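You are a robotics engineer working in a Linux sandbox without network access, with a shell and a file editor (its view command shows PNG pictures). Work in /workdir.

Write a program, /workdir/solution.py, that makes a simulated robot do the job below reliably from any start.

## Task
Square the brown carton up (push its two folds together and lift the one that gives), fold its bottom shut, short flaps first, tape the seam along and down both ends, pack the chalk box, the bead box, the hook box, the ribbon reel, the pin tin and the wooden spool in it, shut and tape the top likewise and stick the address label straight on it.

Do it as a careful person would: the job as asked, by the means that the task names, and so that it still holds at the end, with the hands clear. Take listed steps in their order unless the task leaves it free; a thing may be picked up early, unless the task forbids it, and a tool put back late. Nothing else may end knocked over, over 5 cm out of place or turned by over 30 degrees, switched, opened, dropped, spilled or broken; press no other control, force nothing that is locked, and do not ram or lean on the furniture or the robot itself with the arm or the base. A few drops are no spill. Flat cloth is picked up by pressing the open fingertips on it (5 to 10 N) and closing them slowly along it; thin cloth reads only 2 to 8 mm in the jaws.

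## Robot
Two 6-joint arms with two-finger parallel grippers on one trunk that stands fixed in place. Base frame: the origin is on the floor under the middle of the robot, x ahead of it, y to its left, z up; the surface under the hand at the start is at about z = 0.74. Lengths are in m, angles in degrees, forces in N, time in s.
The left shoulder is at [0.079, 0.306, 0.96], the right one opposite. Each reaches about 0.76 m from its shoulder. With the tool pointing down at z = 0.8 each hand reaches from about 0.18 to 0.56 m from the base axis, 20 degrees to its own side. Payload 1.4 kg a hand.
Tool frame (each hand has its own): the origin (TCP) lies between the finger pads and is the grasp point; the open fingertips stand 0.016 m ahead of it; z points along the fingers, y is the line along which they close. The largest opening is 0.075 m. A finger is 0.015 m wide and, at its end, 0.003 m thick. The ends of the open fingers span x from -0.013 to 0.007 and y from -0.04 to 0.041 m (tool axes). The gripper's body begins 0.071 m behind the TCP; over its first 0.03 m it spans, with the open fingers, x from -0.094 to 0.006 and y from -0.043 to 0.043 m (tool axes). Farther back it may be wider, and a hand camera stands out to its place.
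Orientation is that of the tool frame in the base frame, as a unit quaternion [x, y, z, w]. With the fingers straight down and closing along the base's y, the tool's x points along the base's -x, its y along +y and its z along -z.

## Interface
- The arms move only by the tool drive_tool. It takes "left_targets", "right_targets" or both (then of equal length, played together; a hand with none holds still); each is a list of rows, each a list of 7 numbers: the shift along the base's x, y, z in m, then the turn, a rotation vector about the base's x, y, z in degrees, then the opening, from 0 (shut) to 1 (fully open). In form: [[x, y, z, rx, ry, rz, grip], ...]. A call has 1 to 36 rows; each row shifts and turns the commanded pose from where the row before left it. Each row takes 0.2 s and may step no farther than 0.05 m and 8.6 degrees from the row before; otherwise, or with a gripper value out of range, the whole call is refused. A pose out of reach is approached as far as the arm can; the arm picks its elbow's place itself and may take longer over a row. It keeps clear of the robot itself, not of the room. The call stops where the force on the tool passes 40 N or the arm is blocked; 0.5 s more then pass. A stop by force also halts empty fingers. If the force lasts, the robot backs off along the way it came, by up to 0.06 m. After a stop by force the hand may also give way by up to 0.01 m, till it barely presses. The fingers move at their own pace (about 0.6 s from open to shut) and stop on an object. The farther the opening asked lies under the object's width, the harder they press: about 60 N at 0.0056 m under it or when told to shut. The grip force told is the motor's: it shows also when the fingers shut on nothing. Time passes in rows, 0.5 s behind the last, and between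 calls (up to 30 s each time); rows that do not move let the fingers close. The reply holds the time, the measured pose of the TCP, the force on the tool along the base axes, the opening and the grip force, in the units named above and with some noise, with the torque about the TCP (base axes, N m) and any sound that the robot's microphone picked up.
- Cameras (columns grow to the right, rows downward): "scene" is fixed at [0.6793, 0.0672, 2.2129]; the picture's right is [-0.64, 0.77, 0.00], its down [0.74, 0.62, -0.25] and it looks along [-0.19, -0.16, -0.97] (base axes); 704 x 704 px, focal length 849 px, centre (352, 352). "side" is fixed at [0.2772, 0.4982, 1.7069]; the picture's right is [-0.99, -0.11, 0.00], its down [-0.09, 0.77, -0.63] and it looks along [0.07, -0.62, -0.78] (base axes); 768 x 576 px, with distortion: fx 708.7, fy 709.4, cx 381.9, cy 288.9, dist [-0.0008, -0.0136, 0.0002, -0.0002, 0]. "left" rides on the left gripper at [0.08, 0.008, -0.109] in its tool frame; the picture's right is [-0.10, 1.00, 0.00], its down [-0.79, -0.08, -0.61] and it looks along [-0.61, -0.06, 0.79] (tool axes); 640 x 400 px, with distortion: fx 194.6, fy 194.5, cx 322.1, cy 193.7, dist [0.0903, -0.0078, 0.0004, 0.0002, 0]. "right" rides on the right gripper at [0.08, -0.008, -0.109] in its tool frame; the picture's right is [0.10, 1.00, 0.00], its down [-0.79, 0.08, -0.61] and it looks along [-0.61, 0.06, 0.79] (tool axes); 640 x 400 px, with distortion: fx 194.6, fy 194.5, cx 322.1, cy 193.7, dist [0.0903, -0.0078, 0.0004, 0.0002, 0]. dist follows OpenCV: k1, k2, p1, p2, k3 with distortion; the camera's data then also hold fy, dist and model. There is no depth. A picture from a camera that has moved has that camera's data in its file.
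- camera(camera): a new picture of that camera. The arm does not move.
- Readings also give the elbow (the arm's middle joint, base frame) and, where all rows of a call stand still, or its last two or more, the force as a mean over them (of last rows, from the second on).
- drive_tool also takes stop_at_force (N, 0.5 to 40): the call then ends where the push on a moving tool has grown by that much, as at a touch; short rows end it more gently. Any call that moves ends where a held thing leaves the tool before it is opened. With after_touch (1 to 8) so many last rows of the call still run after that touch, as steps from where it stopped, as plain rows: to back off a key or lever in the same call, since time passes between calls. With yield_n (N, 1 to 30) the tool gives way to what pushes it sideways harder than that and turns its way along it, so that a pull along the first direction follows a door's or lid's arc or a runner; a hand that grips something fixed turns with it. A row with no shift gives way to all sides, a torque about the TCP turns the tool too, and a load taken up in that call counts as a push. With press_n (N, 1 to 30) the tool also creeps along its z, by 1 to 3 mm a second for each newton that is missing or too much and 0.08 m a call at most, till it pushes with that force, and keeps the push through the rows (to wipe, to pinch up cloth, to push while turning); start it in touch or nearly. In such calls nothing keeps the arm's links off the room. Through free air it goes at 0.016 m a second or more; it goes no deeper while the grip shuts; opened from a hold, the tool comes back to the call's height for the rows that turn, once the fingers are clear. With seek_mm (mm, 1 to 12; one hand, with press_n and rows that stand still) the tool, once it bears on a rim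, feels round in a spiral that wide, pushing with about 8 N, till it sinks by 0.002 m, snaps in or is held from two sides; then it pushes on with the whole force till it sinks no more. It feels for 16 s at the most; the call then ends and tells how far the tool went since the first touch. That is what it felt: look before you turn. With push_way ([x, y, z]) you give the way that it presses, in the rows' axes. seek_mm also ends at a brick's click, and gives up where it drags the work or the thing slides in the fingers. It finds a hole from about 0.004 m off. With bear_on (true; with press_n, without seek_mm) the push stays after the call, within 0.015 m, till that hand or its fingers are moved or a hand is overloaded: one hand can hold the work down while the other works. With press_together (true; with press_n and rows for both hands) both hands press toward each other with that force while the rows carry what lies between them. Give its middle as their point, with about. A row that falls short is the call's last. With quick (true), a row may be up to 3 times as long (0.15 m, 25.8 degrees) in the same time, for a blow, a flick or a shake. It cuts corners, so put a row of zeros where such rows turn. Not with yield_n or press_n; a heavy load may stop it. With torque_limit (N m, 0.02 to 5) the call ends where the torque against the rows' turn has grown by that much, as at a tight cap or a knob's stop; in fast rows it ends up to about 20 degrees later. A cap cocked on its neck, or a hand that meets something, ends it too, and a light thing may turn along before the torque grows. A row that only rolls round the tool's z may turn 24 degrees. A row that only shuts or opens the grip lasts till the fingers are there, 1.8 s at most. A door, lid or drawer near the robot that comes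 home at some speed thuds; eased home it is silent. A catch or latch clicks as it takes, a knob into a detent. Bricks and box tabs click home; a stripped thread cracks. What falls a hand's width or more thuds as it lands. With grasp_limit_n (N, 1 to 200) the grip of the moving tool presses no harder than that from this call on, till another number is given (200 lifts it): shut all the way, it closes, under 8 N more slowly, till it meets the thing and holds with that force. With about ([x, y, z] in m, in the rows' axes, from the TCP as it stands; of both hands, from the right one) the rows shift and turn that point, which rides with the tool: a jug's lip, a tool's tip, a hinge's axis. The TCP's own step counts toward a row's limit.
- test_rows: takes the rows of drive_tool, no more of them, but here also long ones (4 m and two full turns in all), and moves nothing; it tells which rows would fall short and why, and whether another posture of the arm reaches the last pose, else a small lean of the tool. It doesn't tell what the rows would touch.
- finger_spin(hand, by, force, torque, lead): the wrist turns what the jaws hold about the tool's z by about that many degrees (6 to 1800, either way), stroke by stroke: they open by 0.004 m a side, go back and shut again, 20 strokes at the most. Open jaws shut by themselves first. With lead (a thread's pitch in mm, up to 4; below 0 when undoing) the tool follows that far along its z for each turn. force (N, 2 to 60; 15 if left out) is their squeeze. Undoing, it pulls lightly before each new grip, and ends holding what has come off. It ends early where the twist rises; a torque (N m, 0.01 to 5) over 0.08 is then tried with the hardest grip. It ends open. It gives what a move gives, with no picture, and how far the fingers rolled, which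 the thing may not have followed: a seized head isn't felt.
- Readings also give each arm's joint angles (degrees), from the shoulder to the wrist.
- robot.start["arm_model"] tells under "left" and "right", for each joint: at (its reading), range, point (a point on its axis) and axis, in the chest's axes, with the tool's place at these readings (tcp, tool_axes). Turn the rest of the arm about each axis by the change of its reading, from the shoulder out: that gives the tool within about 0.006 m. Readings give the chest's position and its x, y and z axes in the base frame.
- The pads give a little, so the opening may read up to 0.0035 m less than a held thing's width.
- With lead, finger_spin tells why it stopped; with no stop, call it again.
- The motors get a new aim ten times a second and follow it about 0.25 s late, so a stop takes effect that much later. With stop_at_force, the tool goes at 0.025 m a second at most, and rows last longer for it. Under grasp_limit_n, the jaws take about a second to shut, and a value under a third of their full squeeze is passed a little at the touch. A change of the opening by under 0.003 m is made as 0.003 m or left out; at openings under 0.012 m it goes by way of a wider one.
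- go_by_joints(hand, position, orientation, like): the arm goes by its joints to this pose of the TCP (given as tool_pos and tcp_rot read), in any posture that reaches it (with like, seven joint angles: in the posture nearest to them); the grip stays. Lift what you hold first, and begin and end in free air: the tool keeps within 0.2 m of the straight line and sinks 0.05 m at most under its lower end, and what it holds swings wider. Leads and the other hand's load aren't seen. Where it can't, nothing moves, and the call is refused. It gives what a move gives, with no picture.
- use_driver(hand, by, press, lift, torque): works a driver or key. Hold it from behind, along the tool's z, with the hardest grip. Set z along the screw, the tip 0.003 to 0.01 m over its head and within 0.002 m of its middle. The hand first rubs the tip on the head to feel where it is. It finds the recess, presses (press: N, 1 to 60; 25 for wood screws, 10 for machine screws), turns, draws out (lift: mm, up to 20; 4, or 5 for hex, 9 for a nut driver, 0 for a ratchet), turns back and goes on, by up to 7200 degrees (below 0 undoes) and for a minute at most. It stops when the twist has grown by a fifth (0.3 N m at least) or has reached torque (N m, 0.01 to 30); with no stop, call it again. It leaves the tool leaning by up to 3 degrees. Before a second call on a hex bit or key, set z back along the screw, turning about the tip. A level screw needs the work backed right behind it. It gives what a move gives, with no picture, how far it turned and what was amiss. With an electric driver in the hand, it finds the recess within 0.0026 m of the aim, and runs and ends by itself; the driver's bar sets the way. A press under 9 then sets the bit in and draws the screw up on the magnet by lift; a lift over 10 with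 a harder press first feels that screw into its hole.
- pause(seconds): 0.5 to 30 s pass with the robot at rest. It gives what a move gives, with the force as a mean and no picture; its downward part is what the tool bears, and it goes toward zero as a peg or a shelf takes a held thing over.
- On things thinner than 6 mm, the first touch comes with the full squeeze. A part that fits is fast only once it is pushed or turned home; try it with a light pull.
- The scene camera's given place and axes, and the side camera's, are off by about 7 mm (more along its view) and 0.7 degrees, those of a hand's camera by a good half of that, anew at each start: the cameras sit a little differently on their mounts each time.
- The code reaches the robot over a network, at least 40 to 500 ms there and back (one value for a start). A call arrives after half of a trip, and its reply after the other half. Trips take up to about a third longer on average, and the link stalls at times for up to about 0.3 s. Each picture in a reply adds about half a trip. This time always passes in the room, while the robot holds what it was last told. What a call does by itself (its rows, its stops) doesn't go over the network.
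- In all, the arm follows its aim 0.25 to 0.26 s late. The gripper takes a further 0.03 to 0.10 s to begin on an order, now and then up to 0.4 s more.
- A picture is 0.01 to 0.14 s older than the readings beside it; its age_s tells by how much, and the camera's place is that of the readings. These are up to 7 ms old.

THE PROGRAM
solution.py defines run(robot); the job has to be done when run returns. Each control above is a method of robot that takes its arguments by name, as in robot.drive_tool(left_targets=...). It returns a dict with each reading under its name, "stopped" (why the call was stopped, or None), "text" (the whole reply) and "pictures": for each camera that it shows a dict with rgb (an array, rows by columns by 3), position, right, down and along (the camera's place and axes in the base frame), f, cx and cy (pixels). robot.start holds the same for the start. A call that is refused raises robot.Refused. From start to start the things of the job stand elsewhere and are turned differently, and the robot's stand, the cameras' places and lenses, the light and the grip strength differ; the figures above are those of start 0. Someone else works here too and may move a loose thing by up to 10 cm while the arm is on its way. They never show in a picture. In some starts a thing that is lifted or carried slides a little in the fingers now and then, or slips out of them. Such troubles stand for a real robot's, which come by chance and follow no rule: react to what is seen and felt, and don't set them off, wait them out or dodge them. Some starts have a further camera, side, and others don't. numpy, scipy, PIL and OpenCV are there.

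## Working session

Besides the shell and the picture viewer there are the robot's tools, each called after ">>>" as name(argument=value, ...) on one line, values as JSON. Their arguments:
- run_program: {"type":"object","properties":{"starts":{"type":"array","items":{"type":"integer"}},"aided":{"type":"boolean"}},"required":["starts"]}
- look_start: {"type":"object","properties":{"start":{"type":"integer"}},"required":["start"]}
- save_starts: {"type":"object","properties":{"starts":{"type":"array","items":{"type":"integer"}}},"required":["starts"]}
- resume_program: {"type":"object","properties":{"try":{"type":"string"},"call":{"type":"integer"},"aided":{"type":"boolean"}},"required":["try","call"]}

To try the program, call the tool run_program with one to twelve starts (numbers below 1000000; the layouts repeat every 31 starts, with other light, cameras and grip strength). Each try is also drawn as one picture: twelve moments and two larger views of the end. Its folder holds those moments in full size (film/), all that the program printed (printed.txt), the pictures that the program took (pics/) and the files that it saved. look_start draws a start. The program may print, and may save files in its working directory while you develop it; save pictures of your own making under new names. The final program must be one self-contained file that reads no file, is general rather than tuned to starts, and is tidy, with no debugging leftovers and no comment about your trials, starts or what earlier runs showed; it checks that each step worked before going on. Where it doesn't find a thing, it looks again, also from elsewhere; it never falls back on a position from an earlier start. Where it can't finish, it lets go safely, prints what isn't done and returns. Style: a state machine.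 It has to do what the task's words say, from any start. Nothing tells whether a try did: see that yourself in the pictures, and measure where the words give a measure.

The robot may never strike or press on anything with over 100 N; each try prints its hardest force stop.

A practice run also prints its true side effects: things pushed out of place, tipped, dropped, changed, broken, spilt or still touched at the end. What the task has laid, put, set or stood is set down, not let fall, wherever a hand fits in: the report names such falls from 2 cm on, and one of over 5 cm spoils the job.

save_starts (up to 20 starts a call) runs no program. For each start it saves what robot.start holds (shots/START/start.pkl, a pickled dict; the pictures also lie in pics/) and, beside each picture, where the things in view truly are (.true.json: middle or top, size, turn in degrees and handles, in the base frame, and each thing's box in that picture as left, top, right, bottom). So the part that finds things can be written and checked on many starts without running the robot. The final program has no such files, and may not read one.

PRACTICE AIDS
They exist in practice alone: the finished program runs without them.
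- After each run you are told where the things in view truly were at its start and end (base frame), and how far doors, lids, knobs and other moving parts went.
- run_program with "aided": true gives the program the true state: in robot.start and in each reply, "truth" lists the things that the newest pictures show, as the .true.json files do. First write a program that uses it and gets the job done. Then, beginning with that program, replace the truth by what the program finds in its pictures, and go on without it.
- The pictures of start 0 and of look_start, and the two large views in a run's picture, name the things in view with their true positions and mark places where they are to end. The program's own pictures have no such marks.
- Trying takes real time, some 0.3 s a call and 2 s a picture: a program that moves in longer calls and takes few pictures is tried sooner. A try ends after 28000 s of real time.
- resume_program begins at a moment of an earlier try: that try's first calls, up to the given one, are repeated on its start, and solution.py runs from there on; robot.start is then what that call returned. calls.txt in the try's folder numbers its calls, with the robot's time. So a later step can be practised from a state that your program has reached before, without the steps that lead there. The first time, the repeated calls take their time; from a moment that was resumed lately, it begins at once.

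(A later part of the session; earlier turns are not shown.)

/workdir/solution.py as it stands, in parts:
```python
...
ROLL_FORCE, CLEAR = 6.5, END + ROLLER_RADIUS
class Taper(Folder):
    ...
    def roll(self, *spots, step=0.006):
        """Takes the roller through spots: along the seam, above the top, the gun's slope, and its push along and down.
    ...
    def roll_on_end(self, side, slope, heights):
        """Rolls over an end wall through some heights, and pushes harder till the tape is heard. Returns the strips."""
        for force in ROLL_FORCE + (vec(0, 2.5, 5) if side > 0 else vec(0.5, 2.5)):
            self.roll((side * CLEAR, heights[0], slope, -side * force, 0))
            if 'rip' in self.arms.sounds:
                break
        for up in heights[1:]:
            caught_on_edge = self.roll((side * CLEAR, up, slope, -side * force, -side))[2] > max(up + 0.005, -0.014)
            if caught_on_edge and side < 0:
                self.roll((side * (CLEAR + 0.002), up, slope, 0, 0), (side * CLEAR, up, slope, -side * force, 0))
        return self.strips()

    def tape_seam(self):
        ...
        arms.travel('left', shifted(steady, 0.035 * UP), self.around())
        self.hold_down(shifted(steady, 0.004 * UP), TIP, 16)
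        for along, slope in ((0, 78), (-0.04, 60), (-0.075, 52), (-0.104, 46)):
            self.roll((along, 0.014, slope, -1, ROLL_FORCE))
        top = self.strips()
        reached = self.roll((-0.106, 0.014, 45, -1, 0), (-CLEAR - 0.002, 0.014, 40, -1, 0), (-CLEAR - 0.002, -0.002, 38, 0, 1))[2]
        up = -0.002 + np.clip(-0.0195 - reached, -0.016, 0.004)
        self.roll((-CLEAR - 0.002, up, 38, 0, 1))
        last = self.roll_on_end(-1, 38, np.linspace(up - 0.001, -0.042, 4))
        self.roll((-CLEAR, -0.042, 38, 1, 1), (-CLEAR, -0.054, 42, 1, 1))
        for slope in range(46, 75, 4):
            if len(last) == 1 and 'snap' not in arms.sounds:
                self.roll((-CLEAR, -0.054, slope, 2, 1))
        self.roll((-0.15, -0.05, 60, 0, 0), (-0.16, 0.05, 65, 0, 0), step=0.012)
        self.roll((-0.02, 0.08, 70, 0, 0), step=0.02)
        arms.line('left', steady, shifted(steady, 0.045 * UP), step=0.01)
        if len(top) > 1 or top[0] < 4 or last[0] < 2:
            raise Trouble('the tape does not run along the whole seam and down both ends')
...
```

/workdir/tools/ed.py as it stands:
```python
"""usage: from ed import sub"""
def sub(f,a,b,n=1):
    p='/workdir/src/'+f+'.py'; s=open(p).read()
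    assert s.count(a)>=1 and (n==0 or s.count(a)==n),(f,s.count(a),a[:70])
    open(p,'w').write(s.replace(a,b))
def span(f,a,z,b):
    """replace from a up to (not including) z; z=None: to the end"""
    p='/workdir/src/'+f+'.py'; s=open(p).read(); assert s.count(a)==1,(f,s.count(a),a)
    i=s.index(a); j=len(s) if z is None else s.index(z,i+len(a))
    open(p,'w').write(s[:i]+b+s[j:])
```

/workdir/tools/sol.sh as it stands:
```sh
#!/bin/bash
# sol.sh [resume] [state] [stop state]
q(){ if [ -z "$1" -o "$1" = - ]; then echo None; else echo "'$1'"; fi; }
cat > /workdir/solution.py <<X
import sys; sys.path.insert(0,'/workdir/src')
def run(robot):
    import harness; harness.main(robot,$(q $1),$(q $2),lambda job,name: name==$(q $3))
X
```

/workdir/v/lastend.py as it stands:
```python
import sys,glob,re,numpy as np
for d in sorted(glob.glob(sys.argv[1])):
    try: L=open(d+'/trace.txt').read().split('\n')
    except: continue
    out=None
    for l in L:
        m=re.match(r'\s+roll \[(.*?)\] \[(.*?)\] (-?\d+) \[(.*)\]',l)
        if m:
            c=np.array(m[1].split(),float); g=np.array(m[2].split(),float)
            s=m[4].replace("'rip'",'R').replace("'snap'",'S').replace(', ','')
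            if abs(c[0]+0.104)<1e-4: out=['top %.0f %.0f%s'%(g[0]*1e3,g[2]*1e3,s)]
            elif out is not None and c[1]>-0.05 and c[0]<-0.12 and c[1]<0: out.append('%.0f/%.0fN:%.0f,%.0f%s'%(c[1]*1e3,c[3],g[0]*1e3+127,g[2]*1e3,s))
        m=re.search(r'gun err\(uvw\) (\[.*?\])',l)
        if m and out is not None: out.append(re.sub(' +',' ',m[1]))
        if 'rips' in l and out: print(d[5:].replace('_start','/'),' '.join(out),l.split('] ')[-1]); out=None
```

```bash
cd /workdir; cat > v/e1.py <<'E'
import sys; sys.path.insert(0,'tools')
from ed import *
sub('job3','''            caught_on_edge = self.roll((side * CLEAR, up, slope, -side * force, -side))[2] > max(up + 0.005, -0.014)
            if caught_on_edge and side < 0:
                self.roll((side * (CLEAR + 0.002), up, slope, 0, 0), (side * CLEAR, up, slope, -side * force, 0))
''','''            reached = self.roll((side * CLEAR, up, slope, -side * force, -side))[2]
            caught_on_edge, far_enough = reached > max(up + 0.005, -0.014), reached < -0.056 + 0.012 * (self.arms.sounds.count('rip') > 2)
            if side < 0 and caught_on_edge:
                self.roll((side * (CLEAR + 0.002), up, slope, 0, 0), (side * CLEAR, up, slope, -side * force, 0))
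            elif side < 0 and far_enough:
                break
''')
sub('job3','np.linspace(up - 0.001, -0.042, 4)','np.linspace(up - 0.001, -0.054, 6)')
sub('job3','self.roll((-CLEAR, -0.042, 38, 1, 1), (-CLEAR','self.roll((-CLEAR, -0.048, 38, 1, 1), (-CLEAR')
E
python3 v/e1.py; grep -n "sounds" src/motion.py; tools/sol.sh; cat solution.py; free -g; df -h /workdir | tail -1; nproc
```

```text
94:        self.sounds = []
156:            self.sounds += [s.strip() for line in lines if line.startswith('heard:') for s in line[6:].split(',')]
import sys; sys.path.insert(0,'/workdir/src')
def run(robot):
    import harness; harness.main(robot,None,None,lambda job,name: name==None)
               total        used        free      shared  buff/cache   available
Mem:               3           0           3           0           0           3
Swap:              0           0           0
/dev/vda        252G   12G   70G  15% /
2
```

>>> run_program(starts=[119,130,135,136,137,138,139,140,141,144,145], aided=true)

```text
start 119: the program ran to its end; ended at 1539 s after 941 calls; force stops 0; side effects: none; picture: runs/113_start119/film.png
truly, at the start (base frame, m): brown carton middle [0.514, -0.123, 0.742], turned -71.0 degrees; chalk box middle [0.561, 0.165, 0.752], turned -84.0 degrees; brown carton inside top [0.472, -0.137, 0.818], turned -71.0 degrees; bead box middle [0.672, 0.031, 0.757], turned 155.0 degrees; hook box middle [0.406, 0.134, 0.75], turned -99.0 degrees; ribbon reel middle [0.476, 0.052, 0.754], turned 141.0 degrees; pin tin middle [0.384, 0.023, 0.753], turned -94.0 degrees; wooden spool middle [0.425, 0.269, 0.76], turned -8.0 degrees; address label middle [0.646, 0.175, 0.815], turned -88.0 degrees; brown carton left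 bottom flap middle [0.422, -0.117, 0.748], turned to 0.0 degrees (shut 90.0, open 0.0); brown carton front bottom flap middle [0.43, -0.151, 0.742], turned to 0.0 degrees (shut 90.0, open 0.0); cone holder middle [0.398, 0.32, 0.757], turned -92.0 degrees; spool rod middle [0.491, 0.322, 0.794], turned -92.0 degrees; brown carton back bottom flap middle [0.478, -0.293, 0.751], turned to 0.0 degrees (shut 90.0, open 0.0); brown carton left wall middle [0.503, -0.089, 0.748], turned to 2.0 degrees (shut 90.0, open 0.0); spool rod middle [0.533, 0.32, 0.794], turned -92.0 degrees
truly, at the end (base frame, m): brown carton middle [0.604, -0.08, 0.792], turned -44.0 degrees; chalk box middle [0.619, -0.15, 0.759], turned 131.0 degrees; brown carton inside top [0.55, -0.135, 0.748], turned -44.0 degrees; bead box middle [0.58, -0.107, 0.76], turned 134.0 degrees; hook box middle [0.528, -0.062, 0.757], turned -33.0 degrees; ribbon reel middle [0.498, -0.119, 0.761], turned -92.0 degrees; pin tin middle [0.578, -0.19, 0.76], turned -91.0 degrees; wooden spool middle [0.536, -0.151, 0.764], turned 110.0 degrees; address label middle [0.528, -0.162, 0.845], turned -135.0 degrees; cone holder middle [0.403, 0.44, 0.757], turned -92.0 degrees; cone holder middle [0.4, 0.38, 0.757], turned -92.0 degrees; cone holder middle [0.405, 0.5, 0.757], turned -92.0 degrees; spool rod middle [0.491, 0.322, 0.794], turned -92.0 degrees; cone holder middle [0.398, 0.32, 0.757], turned -92.0 degrees; spool rod middle [0.533, 0.32, 0.794], turned -92.0 degrees; felt pad middle [0.408, 0.576, 0.744], turned -92.0 degrees
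truly, parts that move: brown carton left bottom flap turns from 90 (shut) to 0 (open) degrees: 0 at the start, -1.9 to 165.8 on the way, 89.7 at the end; brown carton front bottom flap turns from 90 (shut) to 0 (open) degrees: 0 at the start, -6 to 90.3 on the way, 90 at the end; brown carton back bottom flap turns from 90 (shut) to 0 (open) degrees: 0 at the start, -2.4 to 90.3 on the way, 90 at the end; brown carton left wall turns from 90 (shut) to 0 (open) degrees: 2 at the start, 2 to 90 on the way, 88 at the end; brown carton left top flap turns from 90 (shut) to 0 (open) degrees: 0 at the start, 0 to 146.5 on the way, 89.9 at the end; brown carton front top flap turns from 90 (shut) to 0 (open) degrees: 0 at the start, -3.2 to 90.3 on the way, 90.2 at the end; brown carton back wall turns from 90 (shut) to 0 (open) degrees: 178 at the start, 90 to 178 on the way, 92 at the end; brown carton right bottom flap turns from 90 (shut) to 0 (open) degrees: -0 at the start, -0.9 to 162.8 on the way, 89.7 at the end
@437 fetch: the fingers missed the hook box
@452 fetch: the hook box is not where it was seen
@938 Done.
END call 941 t1538 cpu78 mem264 [0.604,

start 130: the program ran to its end; ended at 1575 s after 951 calls; force stops 0; side effects: none; picture: runs/113_start130/film.png
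truly, at the start (base frame, m): brown carton middle [0.445, -0.075, 0.742], turned -90.0 degrees; chalk box middle [0.365, 0.114, 0.752], turned 66.0 degrees; brown carton inside top [0.401, -0.075, 0.818], turned -90.0 degrees; bead box middle [0.616, 0.064, 0.757], turned -132.0 degrees; hook box middle [0.585, 0.239, 0.75], turned -30.0 degrees; ribbon reel middle [0.358, 0.268, 0.754], turned -32.0 degrees; pin tin middle [0.445, 0.255, 0.753], turned 84.0 degrees; wooden spool middle [0.503, 0.115, 0.76], turned -125.0 degrees; address label middle [0.687, 0.207, 0.815], turned -105.0 degrees; brown carton left bottom flap middle [0.36, -0.04, 0.748], turned to 0.0 degrees (shut 90.0, open 0.0); brown carton front bottom flap middle [0.356, -0.075, 0.742], turned to 0.0 degrees (shut 90.0, open 0.0); brown carton left wall middle [0.445, -0.04, 0.748], turned to 2.0 degrees (shut 90.0, open 0.0); brown carton back bottom flap middle [0.356, -0.225, 0.751], turned to 0.0 degrees (shut 90.0, open 0.0); brown carton back wall middle [0.445, -0.225, 0.751], turned to 178.0 degrees (shut 90.0, open 0.0); brown carton left top flap middle [0.53, -0.04, 0.748], turned to 0.0 degrees (shut 90.0, open 0.0); brown carton front top flap middle [0.534, -0.076, 0.742], turned to 0.0 degrees (shut 90.0, open 0.0)
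truly, at the end (base frame, m): brown carton middle [0.555, -0.166, 0.792], turned -52.0 degrees; chalk box middle [0.558, -0.233, 0.759], turned 121.0 degrees; brown carton inside top [0.495, -0.213, 0.748], turned -52.0 degrees; bead box middle [0.523, -0.184, 0.76], turned -57.0 degrees; hook box middle [0.482, -0.138, 0.757], turned -50.0 degrees; ribbon reel middle [0.446, -0.188, 0.761], turned 77.0 degrees; pin tin middle [0.506, -0.263, 0.76], turned 18.0 degrees; wooden spool middle [0.476, -0.224, 0.764], turned 6.0 degrees; address label middle [0.474, -0.232, 0.845], turned -144.0 degrees; spool rod middle [0.455, 0.363, 0.794], turned -87.0 degrees; cone holder middle [0.36, 0.413, 0.757], turned -87.0 degrees; cone holder middle [0.357, 0.473, 0.757], turned -87.0 degrees; cone holder middle [0.362, 0.353, 0.757], turned -87.0 degrees; spool rod middle [0.497, 0.364, 0.794], turned -87.0 degrees; cone holder middle [0.354, 0.533, 0.757], turned -87.0 degrees; spool rod middle [0.539, 0.366, 0.794], turned -87.0 degrees
truly, parts that move: brown carton left bottom flap turns from 90 (shut) to 0 (open) degrees: 0 at the start, -1.2 to 165 on the way, 89.7 at the end; brown carton front bottom flap turns from 90 (shut) to 0 (open) degrees: 0 at the start, -4 to 90.3 on the way, 90 at the end; brown carton left wall turns from 90 (shut) to 0 (open) degrees: 2 at the start, 2 to 90.1 on the way, 88.2 at the end; brown carton back bottom flap turns from 90 (shut) to 0 (open) degrees: 0 at the start, -1.8 to 90.3 on the way, 90 at the end; brown carton back wall turns from 90 (shut) to 0 (open) degrees: 178 at the start, 89.9 to 178 on the way, 91.8 at the end; brown carton left top flap turns from 90 (shut) to 0 (open) degrees: 0 at the start, 0 to 146.6 on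 the way, 90 at the end; brown carton front top flap turns from 90 (shut) to 0 (open) degrees: 0 at the start, -0.9 to 90.3 on the way, 90.2 at the end; brown carton back top flap turns from 90 (shut) to 0 (open) degrees: 0 at the start, -1.2 to 90.3 on the way, 90.3 at the end
@948 Done.
END call 951 t1574 cpu75 mem244 [0.555,

start 135: the program ran to its end; ended at 1619 s after 908 calls; force stops 0; side effects: none; picture: runs/113_start135/film.png
truly, at the start (base frame, m): chalk box middle [0.635, 0.079, 0.752], turned -32.0 degrees; brown carton inside top [0.454, -0.024, 0.818], turned -114.0 degrees; bead box middle [0.425, 0.212, 0.757], turned -33.0 degrees; hook box middle [0.324, 0.136, 0.75], turned -121.0 degrees; ribbon reel middle [0.511, 0.133, 0.754], turned 117.0 degrees; pin tin middle [0.528, 0.236, 0.753], turned 87.0 degrees; wooden spool middle [0.577, 0.321, 0.76], turned -61.0 degrees; address label middle [0.619, 0.213, 0.815], turned -87.0 degrees; spool rod middle [0.415, 0.375, 0.794], turned -84.0 degrees; cone holder middle [0.323, 0.359, 0.757], turned -84.0 degrees; brown carton back bottom flap middle [0.352, -0.143, 0.751], turned to 0.0 degrees (shut 90.0, open 0.0); spool rod middle [0.456, 0.379, 0.794], turned -84.0 degrees; brown carton left bottom flap middle [0.432, 0.024, 0.748], turned to 0.0 degrees (shut 90.0, open 0.0); brown carton front bottom flap middle [0.414, -0.006, 0.742], turned to 0.0 degrees (shut 90.0, open 0.0); spool rod middle [0.498, 0.384, 0.794], turned -84.0 degrees; cone holder middle [0.316, 0.419, 0.757], turned -84.0 degrees
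truly, at the end (base frame, m): brown carton middle [0.591, -0.168, 0.792], turned -47.0 degrees; chalk box middle [0.601, -0.236, 0.759], turned 127.0 degrees; brown carton inside top [0.535, -0.22, 0.748], turned -47.0 degrees; bead box middle [0.567, -0.19, 0.76], turned 128.0 degrees; hook box middle [0.519, -0.149, 0.757], turned 138.0 degrees; ribbon reel middle [0.488, -0.198, 0.761], turned -124.0 degrees; pin tin middle [0.553, -0.268, 0.76], turned 23.0 degrees; wooden spool middle [0.522, -0.236, 0.764], turned 144.0 degrees; address label middle [0.515, -0.242, 0.845], turned -138.0 degrees; spool rod middle [0.415, 0.375, 0.794], turned -84.0 degrees; spool rod middle [0.456, 0.379, 0.794], turned -84.0 degrees; cone holder middle [0.316, 0.419, 0.757], turned -84.0 degrees; cone holder middle [0.323, 0.359, 0.757], turned -84.0 degrees; cone holder middle [0.309, 0.479, 0.757], turned -84.0 degrees; spool rod middle [0.498, 0.384, 0.794], turned -84.0 degrees; cone holder middle [0.303, 0.538, 0.757], turned -84.0 degrees
truly, parts that move: brown carton back bottom flap turns from 90 (shut) to 0 (open) degrees: 0 at the start, -2.1 to 90.3 on the way, 90 at the end; brown carton left bottom flap turns from 90 (shut) to 0 (open) degrees: 0 at the start, 0 to 165.6 on the way, 89.7 at the end; brown carton front bottom flap turns from 90 (shut) to 0 (open) degrees: 0 at the start, -1.8 to 90.3 on the way, 90 at the end; brown carton left wall turns from 90 (shut) to 0 (open) degrees: 2 at the start, 2 to 90.3 on the way, 88.5 at the end; brown carton back wall turns from 90 (shut) to 0 (open) degrees: 178 at the start, 89.7 to 178 on the way, 91.5 at the end; brown carton left top flap turns from 90 (shut) to 0 (open) degrees: 0 at the start, -0.4 to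 146.5 on the way, 90 at the end; brown carton front top flap turns from 90 (shut) to 0 (open) degrees: 0 at the start, -1.8 to 90.3 on the way, 90.2 at the end; brown carton back top flap turns from 90 (shut) to 0 (open) degrees: 0 at the start, 0 to 90.3 on the way, 90.3 at the end
@905 Done.
END call 908 t1618 cpu75 mem282 [0.591,

start 136: the program ran to its end; ended at 1646 s after 878 calls; force stops 0; side effects: none; picture: runs/113_start136/film.png
truly, at the start (base frame, m): brown carton middle [0.429, -0.178, 0.742], turned -89.0 degrees; chalk box middle [0.448, 0.167, 0.752], turned -74.0 degrees; brown carton inside top [0.384, -0.178, 0.818], turned -89.0 degrees; bead box middle [0.423, -0.014, 0.757], turned -129.0 degrees; hook box middle [0.615, -0.03, 0.75], turned 65.0 degrees; ribbon reel middle [0.563, 0.081, 0.754], turned -67.0 degrees; pin tin middle [0.348, 0.027, 0.753], turned 24.0 degrees; wooden spool middle [0.379, 0.144, 0.76], turned -7.0 degrees; address label middle [0.661, 0.132, 0.815], turned -88.0 degrees; brown carton left bottom flap middle [0.343, -0.144, 0.748], turned to 0.0 degrees (shut 90.0, open 0.0); brown carton front bottom flap middle [0.34, -0.179, 0.742], turned to 0.0 degrees (shut 90.0, open 0.0); brown carton left wall middle [0.428, -0.142, 0.748], turned to 2.0 degrees (shut 90.0, open 0.0); cone holder middle [0.381, 0.396, 0.757], turned -96.0 degrees; cone holder middle [0.387, 0.455, 0.757], turned -96.0 degrees; cone holder middle [0.374, 0.336, 0.757], turned -96.0 degrees; brown carton back bottom flap middle [0.343, -0.329, 0.751], turned to 0.0 degrees (shut 90.0, open 0.0)
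truly, at the end (base frame, m): brown carton middle [0.545, -0.192, 0.792], turned -52.0 degrees; chalk box middle [0.55, -0.262, 0.759], turned -59.0 degrees; brown carton inside top [0.484, -0.239, 0.748], turned -52.0 degrees; bead box middle [0.516, -0.212, 0.76], turned -56.0 degrees; hook box middle [0.471, -0.163, 0.757], turned 138.0 degrees; ribbon reel middle [0.436, -0.211, 0.761], turned -94.0 degrees; pin tin middle [0.498, -0.292, 0.76], turned 12.0 degrees; address label middle [0.463, -0.266, 0.845], turned -142.0 degrees; cone holder middle [0.381, 0.396, 0.757], turned -96.0 degrees; cone holder middle [0.387, 0.455, 0.757], turned -96.0 degrees; cone holder middle [0.374, 0.336, 0.757], turned -96.0 degrees; spool rod middle [0.461, 0.271, 0.794], turned -96.0 degrees; cone holder middle [0.368, 0.276, 0.757], turned -96.0 degrees; felt pad middle [0.395, 0.531, 0.744], turned -96.0 degrees; spool rod middle [0.502, 0.267, 0.794], turned -96.0 degrees; thread guide bar middle [0.479, 0.485, 0.746], turned -96.0 degrees
truly, parts that move: brown carton left bottom flap turns from 90 (shut) to 0 (open) degrees: 0 at the start, -2.1 to 164.3 on the way, 89.7 at the end; brown carton front bottom flap turns from 90 (shut) to 0 (open) degrees: 0 at the start, -6.1 to 90.4 on the way, 90 at the end; brown carton left wall turns from 90 (shut) to 0 (open) degrees: 2 at the start, 2 to 89.4 on the way, 88.6 at the end; brown carton back bottom flap turns from 90 (shut) to 0 (open) degrees: 0 at the start, -2 to 90.3 on the way, 90 at the end; brown carton left top flap turns from 90 (shut) to 0 (open) degrees: 0 at the start, -0.9 to 146.6 on the way, 90 at the end; brown carton front top flap turns from 90 (shut) to 0 (open) degrees: 0 at the start, -1.5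 to 90.3 on the way, 90.2 at the end; brown carton back wall turns from 90 (shut) to 0 (open) degrees: 178 at the start, 90.6 to 178 on the way, 91.4 at the end; brown carton back top flap turns from 90 (shut) to 0 (open) degrees: 0 at the start, 0 to 90.3 on the way, 90.3 at the end
@875 Done.
END call 878 t1644 cpu71 mem262 [0.545,

start 137: the program ran to its end; ended at 1622 s after 926 calls; force stops 0; side effects: none; picture: runs/113_start137/film.png
truly, at the start (base frame, m): brown carton middle [0.478, -0.051, 0.742], turned -93.0 degrees; chalk box middle [0.445, 0.13, 0.752], turned 64.0 degrees; brown carton inside top [0.433, -0.048, 0.818], turned -93.0 degrees; bead box middle [0.318, 0.27, 0.757], turned -11.0 degrees; hook box middle [0.529, 0.133, 0.75], turned -121.0 degrees; ribbon reel middle [0.405, 0.274, 0.754], turned -13.0 degrees; pin tin middle [0.368, 0.158, 0.753], turned 74.0 degrees; wooden spool middle [0.616, 0.263, 0.76], turned 104.0 degrees; address label middle [0.649, 0.136, 0.815], turned -81.0 degrees; brown carton front bottom flap middle [0.389, -0.046, 0.742], turned to 0.0 degrees (shut 90.0, open 0.0); brown carton left bottom flap middle [0.395, -0.011, 0.748], turned to 0.0 degrees (shut 90.0, open 0.0); spool rod middle [0.424, 0.354, 0.794], turned -94.0 degrees; spool rod middle [0.466, 0.351, 0.794], turned -94.0 degrees; brown carton back bottom flap middle [0.38, -0.195, 0.751], turned to 0.0 degrees (shut 90.0, open 0.0); cone holder middle [0.331, 0.356, 0.757], turned -94.0 degrees; spool rod middle [0.508, 0.348, 0.794], turned -94.0 degrees
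truly, at the end (base frame, m): brown carton middle [0.543, -0.133, 0.792], turned -53.0 degrees; chalk box middle [0.548, -0.202, 0.759], turned 122.0 degrees; brown carton inside top [0.482, -0.179, 0.748], turned -53.0 degrees; bead box middle [0.515, -0.15, 0.76], turned 125.0 degrees; hook box middle [0.468, -0.098, 0.757], turned -41.0 degrees; ribbon reel middle [0.436, -0.147, 0.761], turned -127.0 degrees; pin tin middle [0.496, -0.232, 0.76], turned 50.0 degrees; wooden spool middle [0.466, -0.192, 0.764], turned -169.0 degrees; address label middle [0.465, -0.208, 0.845], turned -142.0 degrees; spool rod middle [0.424, 0.354, 0.794], turned -94.0 degrees; cone holder middle [0.335, 0.416, 0.757], turned -94.0 degrees; spool rod middle [0.466, 0.351, 0.794], turned -94.0 degrees; cone holder middle [0.331, 0.356, 0.757], turned -94.0 degrees; cone holder middle [0.34, 0.476, 0.757], turned -94.0 degrees; cone holder middle [0.344, 0.536, 0.757], turned -94.0 degrees; spool rod middle [0.508, 0.348, 0.794], turned -94.0 degrees
truly, parts that move: brown carton front bottom flap turns from 90 (shut) to 0 (open) degrees: 0 at the start, -5.5 to 90.3 on the way, 90 at the end; brown carton left bottom flap turns from 90 (shut) to 0 (open) degrees: 0 at the start, 0 to 163.4 on the way, 89.7 at the end; brown carton back bottom flap turns from 90 (shut) to 0 (open) degrees: 0 at the start, -2.4 to 90.3 on the way, 90 at the end; brown carton left wall turns from 90 (shut) to 0 (open) degrees: 2 at the start, 2 to 89.7 on the way, 88.1 at the end; brown carton back wall turns from 90 (shut) to 0 (open) degrees: 178 at the start, 88.4 to 178 on the way, 91.9 at the end; brown carton left top flap turns from 90 (shut) to 0 (open) degrees: 0 at the start, 0 to 146.5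 on the way, 89.9 at the end; brown carton front top flap turns from 90 (shut) to 0 (open) degrees: 0 at the start, -2.9 to 90.3 on the way, 90.2 at the end; brown carton back top flap turns from 90 (shut) to 0 (open) degrees: 0 at the start, -1.5 to 90.3 on the way, 90.2 at the end
@440 stow: stopped in row 9 (right hand): the held thing left the tool; the commanded pose is now the measured
@923 Done.
END call 926 t1621 cpu79 mem263 [0.543,

start 138: the program ran to its end; ended at 1653 s after 867 calls; force stops 0; side effects: none; picture: runs/113_start138/film.png
truly, at the start (base frame, m): brown carton middle [0.514, -0.075, 0.742], turned -82.0 degrees; chalk box middle [0.448, 0.191, 0.752], turned 169.0 degrees; brown carton inside top [0.47, -0.081, 0.818], turned -82.0 degrees; bead box middle [0.621, 0.197, 0.757], turned -106.0 degrees; hook box middle [0.549, 0.182, 0.75], turned 96.0 degrees; ribbon reel middle [0.343, 0.133, 0.754], turned 7.0 degrees; pin tin middle [0.522, 0.095, 0.753], turned -147.0 degrees; wooden spool middle [0.671, -0.023, 0.76], turned -35.0 degrees; address label middle [0.716, 0.092, 0.815], turned -84.0 degrees; cone holder middle [0.4, 0.47, 0.757], turned -94.0 degrees; felt pad middle [0.406, 0.546, 0.744], turned -94.0 degrees; brown carton back bottom flap middle [0.447, -0.235, 0.751], turned to 0.0 degrees (shut 90.0, open 0.0); brown carton front bottom flap middle [0.426, -0.087, 0.742], turned to 0.0 degrees (shut 90.0, open 0.0); felt pad middle [0.411, 0.629, 0.744], turned -94.0 degrees; cone holder middle [0.396, 0.41, 0.757], turned -94.0 degrees; brown carton left bottom flap middle [0.425, -0.052, 0.748], turned to 0.0 degrees (shut 90.0, open 0.0)
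truly, at the end (base frame, m): brown carton middle [0.531, -0.15, 0.792], turned -52.0 degrees; chalk box middle [0.538, -0.221, 0.759], turned -59.0 degrees; brown carton inside top [0.471, -0.197, 0.748], turned -52.0 degrees; bead box middle [0.502, -0.17, 0.76], turned 123.0 degrees; hook box middle [0.462, -0.127, 0.757], turned 133.0 degrees; ribbon reel middle [0.425, -0.171, 0.761], turned 150.0 degrees; pin tin middle [0.485, -0.252, 0.76], turned 7.0 degrees; wooden spool middle [0.452, -0.209, 0.764], turned 152.0 degrees; address label middle [0.449, -0.221, 0.845], turned -143.0 degrees; cone holder middle [0.396, 0.41, 0.757], turned -94.0 degrees; cone holder middle [0.392, 0.35, 0.757], turned -94.0 degrees; cone holder middle [0.4, 0.47, 0.757], turned -94.0 degrees; cone holder middle [0.388, 0.29, 0.757], turned -94.0 degrees; spool rod middle [0.481, 0.289, 0.794], turned -94.0 degrees; brown carton back top flap middle [0.443, -0.224, 0.843], turned to 90.2 degrees (shut 90.0, open 0.0); felt pad middle [0.406, 0.546, 0.744], turned -94.0 degrees
truly, parts that move: brown carton back bottom flap turns from 90 (shut) to 0 (open) degrees: 0 at the start, -1.5 to 90.4 on the way, 90 at the end; brown carton front bottom flap turns from 90 (shut) to 0 (open) degrees: 0 at the start, -3.3 to 90.3 on the way, 90 at the end; brown carton left bottom flap turns from 90 (shut) to 0 (open) degrees: 0 at the start, -2 to 164.6 on the way, 89.7 at the end; brown carton left wall turns from 90 (shut) to 0 (open) degrees: 2 at the start, 2 to 89.9 on the way, 88.5 at the end; brown carton left top flap turns from 90 (shut) to 0 (open) degrees: 0 at the start, -0.9 to 146.5 on the way, 89.9 at the end; brown carton front top flap turns from 90 (shut) to 0 (open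) degrees: 0 at the start, 0 to 90.3 on the way, 90.2 at the end; brown carton back wall turns from 90 (shut) to 0 (open) degrees: 178 at the start, 90.1 to 178 on the way, 91.5 at the end; brown carton right bottom flap turns from 90 (shut) to 0 (open) degrees: -0 at the start, -0 to 165.8 on the way, 89.8 at the end
@366 fetch: the chalk box is not where it was seen
@864 Done.
END call 867 t1651 cpu71 mem264 [0.531,

start 139: the program ran to its end; ended at 1465 s after 861 calls; force stops 0; side effects: none; picture: runs/113_start139/film.png
truly, at the start (base frame, m): brown carton middle [0.347, -0.28, 0.742], turned -114.0 degrees; chalk box middle [0.515, 0.084, 0.752], turned 167.0 degrees; brown carton inside top [0.307, -0.261, 0.818], turned -114.0 degrees; bead box middle [0.266, 0.042, 0.757], turned 14.0 degrees; hook box middle [0.515, -0.117, 0.75], turned 87.0 degrees; ribbon reel middle [0.288, -0.081, 0.754], turned -36.0 degrees; pin tin middle [0.372, -0.089, 0.753], turned -13.0 degrees; wooden spool middle [0.427, 0.048, 0.76], turned 162.0 degrees; address label middle [0.594, -0.018, 0.815], turned -96.0 degrees; cone holder middle [0.312, 0.358, 0.757], turned -96.0 degrees; brown carton left bottom flap middle [0.284, -0.213, 0.748], turned to 0.0 degrees (shut 90.0, open 0.0); cone holder middle [0.306, 0.298, 0.757], turned -96.0 degrees; brown carton left wall middle [0.362, -0.248, 0.748], turned to 2.0 degrees (shut 90.0, open 0.0); brown carton front bottom flap middle [0.266, -0.243, 0.742], turned to 0.0 degrees (shut 90.0, open 0.0); felt pad middle [0.319, 0.434, 0.744], turned -96.0 degrees; thread guide bar middle [0.403, 0.389, 0.746], turned -96.0 degrees
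truly, at the end (base frame, m): brown carton middle [0.514, -0.146, 0.792], turned -56.0 degrees; chalk box middle [0.517, -0.219, 0.759], turned -64.0 degrees; brown carton inside top [0.45, -0.189, 0.748], turned -56.0 degrees; bead box middle [0.482, -0.164, 0.76], turned -61.0 degrees; hook box middle [0.445, -0.115, 0.757], turned 127.0 degrees; ribbon reel middle [0.407, -0.156, 0.761], turned 163.0 degrees; pin tin middle [0.461, -0.247, 0.76], turned 89.0 degrees; wooden spool middle [0.436, -0.21, 0.764], turned -13.0 degrees; address label middle [0.421, -0.211, 0.845], turned -150.0 degrees; cone holder middle [0.312, 0.358, 0.757], turned -96.0 degrees; felt pad middle [0.319, 0.434, 0.744], turned -96.0 degrees; cone holder middle [0.306, 0.298, 0.757], turned -96.0 degrees; thread guide bar middle [0.403, 0.389, 0.746], turned -96.0 degrees; felt pad middle [0.327, 0.516, 0.744], turned -96.0 degrees; cone holder middle [0.3, 0.239, 0.757], turned -96.0 degrees; brown carton back top flap middle [0.42, -0.215, 0.843], turned to 90.3 degrees (shut 90.0, open 0.0)
truly, parts that move: brown carton left bottom flap turns from 90 (shut) to 0 (open) degrees: 0 at the start, -1.7 to 164.4 on the way, 89.7 at the end; brown carton left wall turns from 90 (shut) to 0 (open) degrees: 2 at the start, 2 to 90 on the way, 88 at the end; brown carton front bottom flap turns from 90 (shut) to 0 (open) degrees: 0 at the start, -2.7 to 90.3 on the way, 90 at the end; brown carton back bottom flap turns from 90 (shut) to 0 (open) degrees: 0 at the start, -11.3 to 90.3 on the way, 90 at the end; brown carton back wall turns from 90 (shut) to 0 (open) degrees: 178 at the start, 90 to 178 on the way, 92 at the end; brown carton left top flap turns from 90 (shut) to 0 (open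) degrees: 0 at the start, 0 to 146.5 on the way, 90 at the end; brown carton front top flap turns from 90 (shut) to 0 (open) degrees: 0 at the start, -9.9 to 90.3 on the way, 90.2 at the end; brown carton back top flap turns from 90 (shut) to 0 (open) degrees: 0 at the start, -1.8 to 90.3 on the way, 90.3 at the end
@858 Done.
END call 861 t1464 cpu69 mem239 [0.514,

start 140: the program ran to its end; ended at 1498 s after 949 calls; force stops 0; side effects: none; picture: runs/113_start140/film.png
truly, at the start (base frame, m): brown carton middle [0.431, -0.122, 0.742], turned -86.0 degrees; chalk box middle [0.266, 0.022, 0.752], turned -166.0 degrees; brown carton inside top [0.387, -0.125, 0.818], turned -86.0 degrees; bead box middle [0.279, 0.111, 0.757], turned 15.0 degrees; hook box middle [0.496, 0.079, 0.75], turned 34.0 degrees; ribbon reel middle [0.31, 0.235, 0.754], turned 18.0 degrees; pin tin middle [0.382, 0.17, 0.753], turned -86.0 degrees; wooden spool middle [0.418, 0.228, 0.76], turned -174.0 degrees; address label middle [0.594, 0.14, 0.815], turned -86.0 degrees; brown carton left bottom flap middle [0.344, -0.093, 0.748], turned to 0.0 degrees (shut 90.0, open 0.0); brown carton front bottom flap middle [0.343, -0.128, 0.742], turned to 0.0 degrees (shut 90.0, open 0.0); brown carton left wall middle [0.429, -0.087, 0.748], turned to 2.0 degrees (shut 90.0, open 0.0); spool rod middle [0.377, 0.305, 0.794], turned -86.0 degrees; brown carton back bottom flap middle [0.353, -0.278, 0.751], turned to 0.0 degrees (shut 90.0, open 0.0); cone holder middle [0.284, 0.294, 0.757], turned -86.0 degrees; spool rod middle [0.418, 0.308, 0.794], turned -86.0 degrees
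truly, at the end (base frame, m): brown carton middle [0.608, -0.166, 0.792], turned -47.0 degrees; chalk box middle [0.619, -0.238, 0.759], turned -53.0 degrees; bead box middle [0.58, -0.187, 0.76], turned 133.0 degrees; hook box middle [0.533, -0.148, 0.757], turned 139.0 degrees; ribbon reel middle [0.503, -0.198, 0.761], turned -88.0 degrees; pin tin middle [0.569, -0.269, 0.76], turned -87.0 degrees; wooden spool middle [0.54, -0.236, 0.764], turned -39.0 degrees; address label middle [0.535, -0.241, 0.845], turned -138.0 degrees; spool rod middle [0.377, 0.305, 0.794], turned -86.0 degrees; spool rod middle [0.418, 0.308, 0.794], turned -86.0 degrees; spool rod middle [0.46, 0.311, 0.794], turned -86.0 degrees; cone holder middle [0.28, 0.354, 0.757], turned -86.0 degrees; thread mast middle [0.558, 0.318, 0.85], turned -86.0 degrees; cone holder middle [0.284, 0.294, 0.757], turned -86.0 degrees; spool rod middle [0.502, 0.314, 0.794], turned -86.0 degrees; thread guide bar middle [0.357, 0.519, 0.746], turned -86.0 degrees
truly, parts that move: brown carton left bottom flap turns from 90 (shut) to 0 (open) degrees: 0 at the start, -0.9 to 164.4 on the way, 89.7 at the end; brown carton front bottom flap turns from 90 (shut) to 0 (open) degrees: 0 at the start, -2.8 to 90.3 on the way, 90 at the end; brown carton left wall turns from 90 (shut) to 0 (open) degrees: 2 at the start, 2 to 90.1 on the way, 88.7 at the end; brown carton back bottom flap turns from 90 (shut) to 0 (open) degrees: 0 at the start, -1.5 to 90.3 on the way, 90 at the end; brown carton back wall turns from 90 (shut) to 0 (open) degrees: 178 at the start, 89.9 to 178 on the way, 91.3 at the end; brown carton left top flap turns from 90 (shut) to 0 (open) degrees: 0 at the start, 0 to 146.5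 on the way, 89.9 at the end; brown carton front top flap turns from 90 (shut) to 0 (open) degrees: 0 at the start, -1.5 to 90.3 on the way, 90.2 at the end; brown carton back top flap turns from 90 (shut) to 0 (open) degrees: 0 at the start, 0 to 90.3 on the way, 90.2 at the end
@399 fetch: the fingers missed the chalk box
@414 fetch: the chalk box is not where it was seen
@946 Done.
END call 949 t1498 cpu76 mem277 [0.608,

start 141: the program ran to its end; ended at 1633 s after 873 calls; force stops 0; side effects: none; picture: runs/113_start141/film.png
truly, at the start (base frame, m): brown carton middle [0.498, -0.207, 0.742], turned -97.0 degrees; chalk box middle [0.454, 0.016, 0.752], turned -136.0 degrees; brown carton inside top [0.453, -0.202, 0.818], turned -97.0 degrees; bead box middle [0.486, 0.095, 0.757], turned -176.0 degrees; hook box middle [0.689, -0.026, 0.75], turned -180.0 degrees; ribbon reel middle [0.422, 0.159, 0.754], turned 178.0 degrees; pin tin middle [0.572, -0.031, 0.753], turned 24.0 degrees; wooden spool middle [0.577, 0.145, 0.76], turned -119.0 degrees; address label middle [0.755, 0.067, 0.815], turned -95.0 degrees; brown carton front bottom flap middle [0.409, -0.196, 0.742], turned to 0.0 degrees (shut 90.0, open 0.0); brown carton back bottom flap middle [0.392, -0.345, 0.751], turned to 0.0 degrees (shut 90.0, open 0.0); brown carton left bottom flap middle [0.417, -0.162, 0.748], turned to 0.0 degrees (shut 90.0, open 0.0); brown carton back wall middle [0.48, -0.356, 0.751], turned to 178.0 degrees (shut 90.0, open 0.0); brown carton left wall middle [0.502, -0.172, 0.748], turned to 2.0 degrees (shut 90.0, open 0.0); cone holder middle [0.453, 0.435, 0.757], turned -96.0 degrees; cone holder middle [0.447, 0.375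, 0.757], turned -96.0 degrees
truly, at the end (base frame, m): brown carton middle [0.557, -0.173, 0.792], turned -52.0 degrees; chalk box middle [0.568, -0.244, 0.759], turned 119.0 degrees; brown carton inside top [0.497, -0.22, 0.748], turned -52.0 degrees; bead box middle [0.531, -0.195, 0.76], turned 125.0 degrees; hook box middle [0.489, -0.147, 0.757], turned -43.0 degrees; ribbon reel middle [0.454, -0.194, 0.761], turned -52.0 degrees; pin tin middle [0.513, -0.274, 0.76], turned 63.0 degrees; wooden spool middle [0.48, -0.237, 0.764], turned -166.0 degrees; address label middle [0.481, -0.244, 0.845], turned -142.0 degrees; cone holder middle [0.447, 0.375, 0.757], turned -96.0 degrees; cone holder middle [0.453, 0.435, 0.757], turned -96.0 degrees; cone holder middle [0.441, 0.315, 0.757], turned -96.0 degrees; cone holder middle [0.434, 0.256, 0.757], turned -96.0 degrees; felt pad middle [0.461, 0.51, 0.744], turned -96.0 degrees; brown carton back top flap middle [0.469, -0.247, 0.843], turned to 90.3 degrees (shut 90.0, open 0.0); spool rod middle [0.527, 0.251, 0.794], turned -96.0 degrees
truly, parts that move: brown carton front bottom flap turns from 90 (shut) to 0 (open) degrees: 0 at the start, -3 to 90.3 on the way, 90 at the end; brown carton back bottom flap turns from 90 (shut) to 0 (open) degrees: 0 at the start, -1.5 to 90.3 on the way, 90 at the end; brown carton left bottom flap turns from 90 (shut) to 0 (open) degrees: 0 at the start, -0.6 to 164.4 on the way, 89.7 at the end; brown carton back wall turns from 90 (shut) to 0 (open) degrees: 178 at the start, 89.8 to 178 on the way, 91.5 at the end; brown carton left wall turns from 90 (shut) to 0 (open) degrees: 2 at the start, 2 to 90.2 on the way, 88.5 at the end; brown carton front top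 flap turns from 90 (shut) to 0 (open) degrees: 0 at the start, -0.7 to 90.3 on the way, 90.2 at the end; brown carton left top flap turns from 90 (shut) to 0 (open) degrees: 0 at the start, 0 to 146.6 on the way, 90 at the end; brown carton right bottom flap turns from 90 (shut) to 0 (open) degrees: -0 at the start, -0 to 163.9 on the way, 89.7 at the end
@870 Done.
END call 873 t1631 cpu65 mem261 [0.557,

start 144: the program ran to its end; ended at 1816 s after 998 calls; force stops 0; side effects: none; picture: runs/113_start144/film.png
truly, at the start (base frame, m): brown carton middle [0.434, -0.304, 0.742], turned -83.0 degrees; chalk box middle [0.377, -0.077, 0.752], turned 72.0 degrees; brown carton inside top [0.39, -0.31, 0.818], turned -83.0 degrees; bead box middle [0.5, -0.135, 0.757], turned 103.0 degrees; hook box middle [0.453, 0.055, 0.75], turned 10.0 degrees; ribbon reel middle [0.25, 0.123, 0.754], turned 52.0 degrees; pin tin middle [0.335, 0.068, 0.753], turned -117.0 degrees; wooden spool middle [0.367, -0.147, 0.76], turned 89.0 degrees; address label middle [0.571, 0.019, 0.815], turned -90.0 degrees; cone holder middle [0.292, 0.376, 0.757], turned -93.0 degrees; cone holder middle [0.289, 0.316, 0.757], turned -93.0 degrees; felt pad middle [0.296, 0.452, 0.744], turned -93.0 degrees; thread guide bar middle [0.382, 0.412, 0.746], turned -93.0 degrees; cone holder middle [0.287, 0.256, 0.757], turned -93.0 degrees; spool rod middle [0.377, 0.197, 0.794], turned -93.0 degrees; brown carton left bottom flap middle [0.346, -0.28, 0.748], turned to 0.0 degrees (shut 90.0, open 0.0)
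truly, at the end (base frame, m): brown carton middle [0.543, -0.213, 0.792], turned -57.0 degrees; chalk box middle [0.543, -0.284, 0.759], turned 116.0 degrees; brown carton inside top [0.478, -0.254, 0.748], turned -57.0 degrees; bead box middle [0.519, -0.227, 0.76], turned -58.0 degrees; hook box middle [0.477, -0.176, 0.757], turned 133.0 degrees; ribbon reel middle [0.437, -0.219, 0.761], turned 104.0 degrees; pin tin middle [0.491, -0.308, 0.76], turned -151.0 degrees; wooden spool middle [0.459, -0.267, 0.764], turned -115.0 degrees; address label middle [0.453, -0.277, 0.845], turned -148.0 degrees; cone holder middle [0.292, 0.376, 0.757], turned -93.0 degrees; felt pad middle [0.296, 0.452, 0.744], turned -93.0 degrees; cone holder middle [0.289, 0.316, 0.757], turned -93.0 degrees; thread guide bar middle [0.382, 0.412, 0.746], turned -93.0 degrees; felt pad middle [0.3, 0.535, 0.744], turned -93.0 degrees; cone holder middle [0.287, 0.256, 0.757], turned -93.0 degrees; spool rod middle [0.377, 0.197, 0.794], turned -93.0 degrees
truly, parts that move: brown carton left bottom flap turns from 90 (shut) to 0 (open) degrees: 0 at the start, -0.3 to 162.8 on the way, 89.7 at the end; brown carton front bottom flap turns from 90 (shut) to 0 (open) degrees: 0 at the start, -2.5 to 90.3 on the way, 90 at the end; brown carton left wall turns from 90 (shut) to 0 (open) degrees: 2 at the start, 2 to 89.8 on the way, 87.8 at the end; brown carton left top flap turns from 90 (shut) to 0 (open) degrees: 0 at the start, -0.4 to 146.5 on the way, 89.9 at the end; brown carton front top flap turns from 90 (shut) to 0 (open) degrees: 0 at the start, -0.3 to 89.7 on the way, 89.6 at the end; brown carton back bottom flap turns from 90 (shut) to 0 (open) degrees: 0 at the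 start, -11.7 to 90.3 on the way, 90 at the end; brown carton back wall turns from 90 (shut) to 0 (open) degrees: 178 at the start, 90.2 to 178 on the way, 92.2 at the end; brown carton back top flap turns from 90 (shut) to 0 (open) degrees: 0 at the start, -0.8 to 90.3 on the way, 90.2 at the end
@324 take_gun: the tape gun is not where it was seen
@522 fetch: the fingers missed the hook box
@538 fetch: the hook box is not where it was seen
@995 Done.
END call 998 t1815 cpu90 mem233 [0.543,

start 145: the program ran to its end; ended at 1634 s after 887 calls; force stops 0; side effects: none; picture: runs/113_start145/film.png
truly, at the start (base frame, m): brown carton middle [0.502, -0.206, 0.742], turned -112.0 degrees; chalk box middle [0.463, 0.06, 0.752], turned -64.0 degrees; brown carton inside top [0.461, -0.189, 0.818], turned -112.0 degrees; bead box middle [0.631, -0.053, 0.757], turned -173.0 degrees; hook box middle [0.579, 0.151, 0.75], turned 12.0 degrees; ribbon reel middle [0.341, 0.057, 0.754], turned 161.0 degrees; pin tin middle [0.423, 0.137, 0.753], turned 176.0 degrees; wooden spool middle [0.347, -0.057, 0.76], turned 43.0 degrees; address label middle [0.681, 0.094, 0.815], turned -77.0 degrees; cone holder middle [0.349, 0.397, 0.757], turned -88.0 degrees; felt pad middle [0.346, 0.473, 0.744], turned -88.0 degrees; cone holder middle [0.351, 0.337, 0.757], turned -88.0 degrees; felt pad middle [0.342, 0.556, 0.744], turned -88.0 degrees; brown carton back bottom flap middle [0.364, -0.312, 0.751], turned to 0.0 degrees (shut 90.0, open 0.0); thread guide bar middle [0.435, 0.441, 0.746], turned -88.0 degrees; cone holder middle [0.354, 0.277, 0.757], turned -88.0 degrees
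truly, at the end (base frame, m): brown carton middle [0.533, -0.169, 0.792], turned -52.0 degrees; chalk box middle [0.544, -0.238, 0.759], turned -61.0 degrees; brown carton inside top [0.473, -0.217, 0.748], turned -52.0 degrees; bead box middle [0.506, -0.19, 0.76], turned -55.0 degrees; hook box middle [0.465, -0.139, 0.757], turned 142.0 degrees; ribbon reel middle [0.432, -0.195, 0.761], turned -36.0 degrees; pin tin middle [0.488, -0.269, 0.76], turned 127.0 degrees; wooden spool middle [0.456, -0.233, 0.764], turned 130.0 degrees; address label middle [0.452, -0.241, 0.845], turned -142.0 degrees; cone holder middle [0.349, 0.397, 0.757], turned -88.0 degrees; cone holder middle [0.351, 0.337, 0.757], turned -88.0 degrees; felt pad middle [0.346, 0.473, 0.744], turned -88.0 degrees; cone holder middle [0.354, 0.277, 0.757], turned -88.0 degrees; thread guide bar middle [0.435, 0.441, 0.746], turned -88.0 degrees; felt pad middle [0.342, 0.556, 0.744], turned -88.0 degrees; spool rod middle [0.449, 0.226, 0.794], turned -88.0 degrees
truly, parts that move: brown carton back bottom flap turns from 90 (shut) to 0 (open) degrees: 0 at the start, -1.9 to 90.3 on the way, 90 at the end; brown carton front bottom flap turns from 90 (shut) to 0 (open) degrees: 0 at the start, -3.4 to 90.3 on the way, 90 at the end; brown carton left bottom flap turns from 90 (shut) to 0 (open) degrees: 0 at the start, -1.8 to 162.6 on the way, 89.7 at the end; brown carton left wall turns from 90 (shut) to 0 (open) degrees: 2 at the start, 2 to 90.5 on the way, 88.5 at the end; brown carton back wall turns from 90 (shut) to 0 (open) degrees: 178 at the start, 89.5 to 178 on the way, 91.5 at the end; brown carton left top flap turns from 90 (shut) to 0 (open) degrees: 0 at the start, -1.1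 to 160.2 on the way, 91.6 at the end; brown carton front top flap turns from 90 (shut) to 0 (open) degrees: 0 at the start, -0.5 to 90.4 on the way, 90.3 at the end; brown carton right bottom flap turns from 90 (shut) to 0 (open) degrees: -0 at the start, -0.1 to 164.3 on the way, 89.7 at the end
@266 tape: stopped in row 1 (right hand): the held thing left the tool; the commanded pose is now the measured
@343 check_tape: stopped in row 7 (right hand): the held thing left the tool; the commanded pose is now the me
@884 Done.
END call 887 t1633 cpu87 mem245 [0.533,
```

```bash
cd /workdir; cp bak/solution112.py solution.py; sed -i 's/c\[1\]>-0.05 and c\[0\]<-0.12 and c\[1\]<0/(c[1]>-0.045 or c[3]>3) and c[0]<-0.12 and c[1]<0/' v/lastend.py; python3 v/lastend.py 'runs/113_*' | cut -c1-260; grep -h rips runs/113_*/trace.txt | sort | uniq -c
```

```text
113/119 top -105 10R [-4 5 1] -2/0N:-10,-10 -12/0N:-10,-19 -12/7N:-4,-17R -21/7N:-3,-26R -29/7N:-3,-34 -37/7N:-3,-42 -46/7N:-3,-52R [-7 0 0] [3]
113/119 top -107 8R [-3 6 1] -2/0N:-9,-11 -10/0N:-9,-19 -11/7N:-3,-18R -20/7N:-3,-27R -28/7N:-3,-37 -37/7N:-3,-45 -46/7N:-3,-54R [-6 -1 0] [3]
113/130 top -105 10R [-2 6 -1] -2/0N:-9,-9 -13/0N:-9,-19 -14/7N:-2,-16R -22/7N:-1,-25R -30/7N:-1,-33 -38/7N:-2,-41 -46/7N:-1,-50R [-4 0 -2] [3]
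113/130 top -104 9R [-1 6 -4] -2/0N:-6,-10 -12/0N:-6,-20 -13/7N:-0,-18R -21/7N:-1,-27R -29/7N:-1,-35 -38/7N:-1,-43 -46/7N:-1,-52R [-3 0 -4] [3]
113/135 top -106 11R [-2 3 3] -2/0N:-10,-8 -13/0N:-9,-19 -14/7N:-1,-17R -22/7N:-1,-24R -30/7N:-1,-32 -38/7N:-1,-40 -46/7N:2,-48R [-4 -2 2] [3]
113/135 top -104 10R [-2 4 2] -2/0N:-6,-11 -10/0N:-6,-18 -11/7N:2,-15R -20/7N:2,-24 -28/7N:2,-34R -37/7N:1,-42 -45/7N:2,-52R [-3 -1 1] [3]
113/136 top -107 10R [-2 5 -1] -2/0N:-8,-8 -13/0N:-9,-20 -14/7N:-3,-19R -22/7N:-3,-26R -30/7N:-3,-36 -38/7N:-3,-44 -46/7N:-2,-51R [-5 0 -2] [3]
113/136 top -106 11RR [1 5 0] -2/0N:-9,-10 -11/0N:-9,-20 -12/7N:-6,-20R -20/7N:-5,-28R -29/7N:-5,-36 -37/7N:-6,-44 -46/7N:-6,-53R [-1 0 -2] [3]
113/137 top -108 10R [-2 7 -1] -2/0N:-10,-10 -11/0N:-10,-19 -12/7N:-2,-18R -20/7N:-2,-26R -29/7N:-2,-34 -37/7N:-3,-43 -46/7N:-3,-51R [-3 -1 -3] [3]
113/137 top -106 9R [ 0 6 -2] -2/0N:-5,-8 -13/0N:-5,-20 -14/7N:-3,-20R -22/7N:-2,-27R -30/7N:-3,-36 -38/7N:-3,-43 -46/7N:-2,-51R [-4 -1 -2] [3]
113/138 top -109 10R [-1 6 -2] -2/0N:-12,-10 -11/0N:-12,-20 -12/7N:-4,-17R -21/7N:-4,-26R -29/7N:-4,-34 -37/7N:-4,-42 -46/7N:-4,-51R [-3 1 -2] [3]
113/138 top -108 9R [ 0 6 -2] -2/0N:-10,-9 -13/0N:-11,-19 -14/7N:-5,-18R -22/7N:-4,-28R -30/7N:-4,-35 -38/7N:-4,-44 -46/7N:-4,-52R [-3 0 -3] [3]
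113/139 top -106 10RR [-3 4 0] -2/0N:-11,-9 -13/0N:-11,-20 -14/7N:-4,-18R -22/7N:-4,-25 -30/7N:-4,-34R -38/7N:-4,-43 -46/7N:-4,-51R [-5 -1 0] [3]
113/139 top -108 10RR [-1 4 1] -2/0N:-11,-9 -13/0N:-10,-19 -14/7N:-6,-20R -22/7N:-5,-28R -30/7N:-5,-36 -38/7N:-5,-43 -46/7N:-5,-52R [-3 -2 2] [3]
113/140 top -107 9R [-4 4 0] -2/0N:-8,-9 -12/0N:-7,-19 -14/7N:-4,-21R -22/7N:-4,-28R -30/7N:-5,-37 -38/7N:-5,-44 -46/7N:-4,-53R [-8 1 -3] [3]
113/140 top -104 8R [-3 6 1] -2/0N:-5,-14 -7/0N:-6,-19 -8/7N:-3,-20R -17/7N:-3,-30R -26/7N:-3,-39 -36/7N:-4,-50R [-5 -1 -1] [3]
113/141 top -110 9R [-4 5 -2] -2/0N:-9,-8 -13/0N:-9,-19 -14/7N:-3,-18R -22/7N:-2,-25 -30/7N:-3,-32R -38/7N:-3,-41 -46/7N:-3,-50R [-6 0 -3] [3]
113/141 top -109 8R [-1 6 -2] -2/0N:-10,-9 -12/0N:-10,-20 -13/7N:-5,-20R -22/7N:-6,-28R -30/7N:-5,-36 -38/7N:-5,-44 -46/7N:-5,-52R [-3 0 -3] [3]
113/144 top -108 11R [-2 4 -3] -2/0N:-10,-9 -12/0N:-10,-20 -13/7N:-2,-17R -21/7N:-1,-24 -29/7N:-1,-33R -38/7N:-1,-41 -46/7N:-2,-50R [-5 0 -4] [3]
113/144 top -125 -4R [-2 0 -3] -2/0N:-12,-7 -14/0N:-11,-20 -15/7N:-3,-18R -23/7N:-3,-28 -31/7N:-3,-36R -38/7N:-3,-43 -46/7N:-3,-51R [-5 1 -5] [3]
113/145 top -108 9R [-4 5 3] -2/0N:-10,-8 -14/0N:-10,-20 -15/7N:-4,-18R -22/7N:-4,-26 -30/7N:-4,-34R -38/7N:-4,-42 -46/7N:-4,-50R [-6 0 3] [3]
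113/145 top -106 9RR [-1 5 3] -2/0N:-9,-9 -12/0N:-9,-20 -13/7N:-6,-20R -21/7N:-7,-28R -30/7N:-6,-36 -38/7N:-7,-45 -46/7N:-7,-54R [-3 0 2] [3]
      1     rips [1, 3] [3] [8] [3]
      1     rips [3] [2] [8] [3]
     11     rips [3] [3] [7] [3]
      9     rips [3] [3] [8] [3]
```

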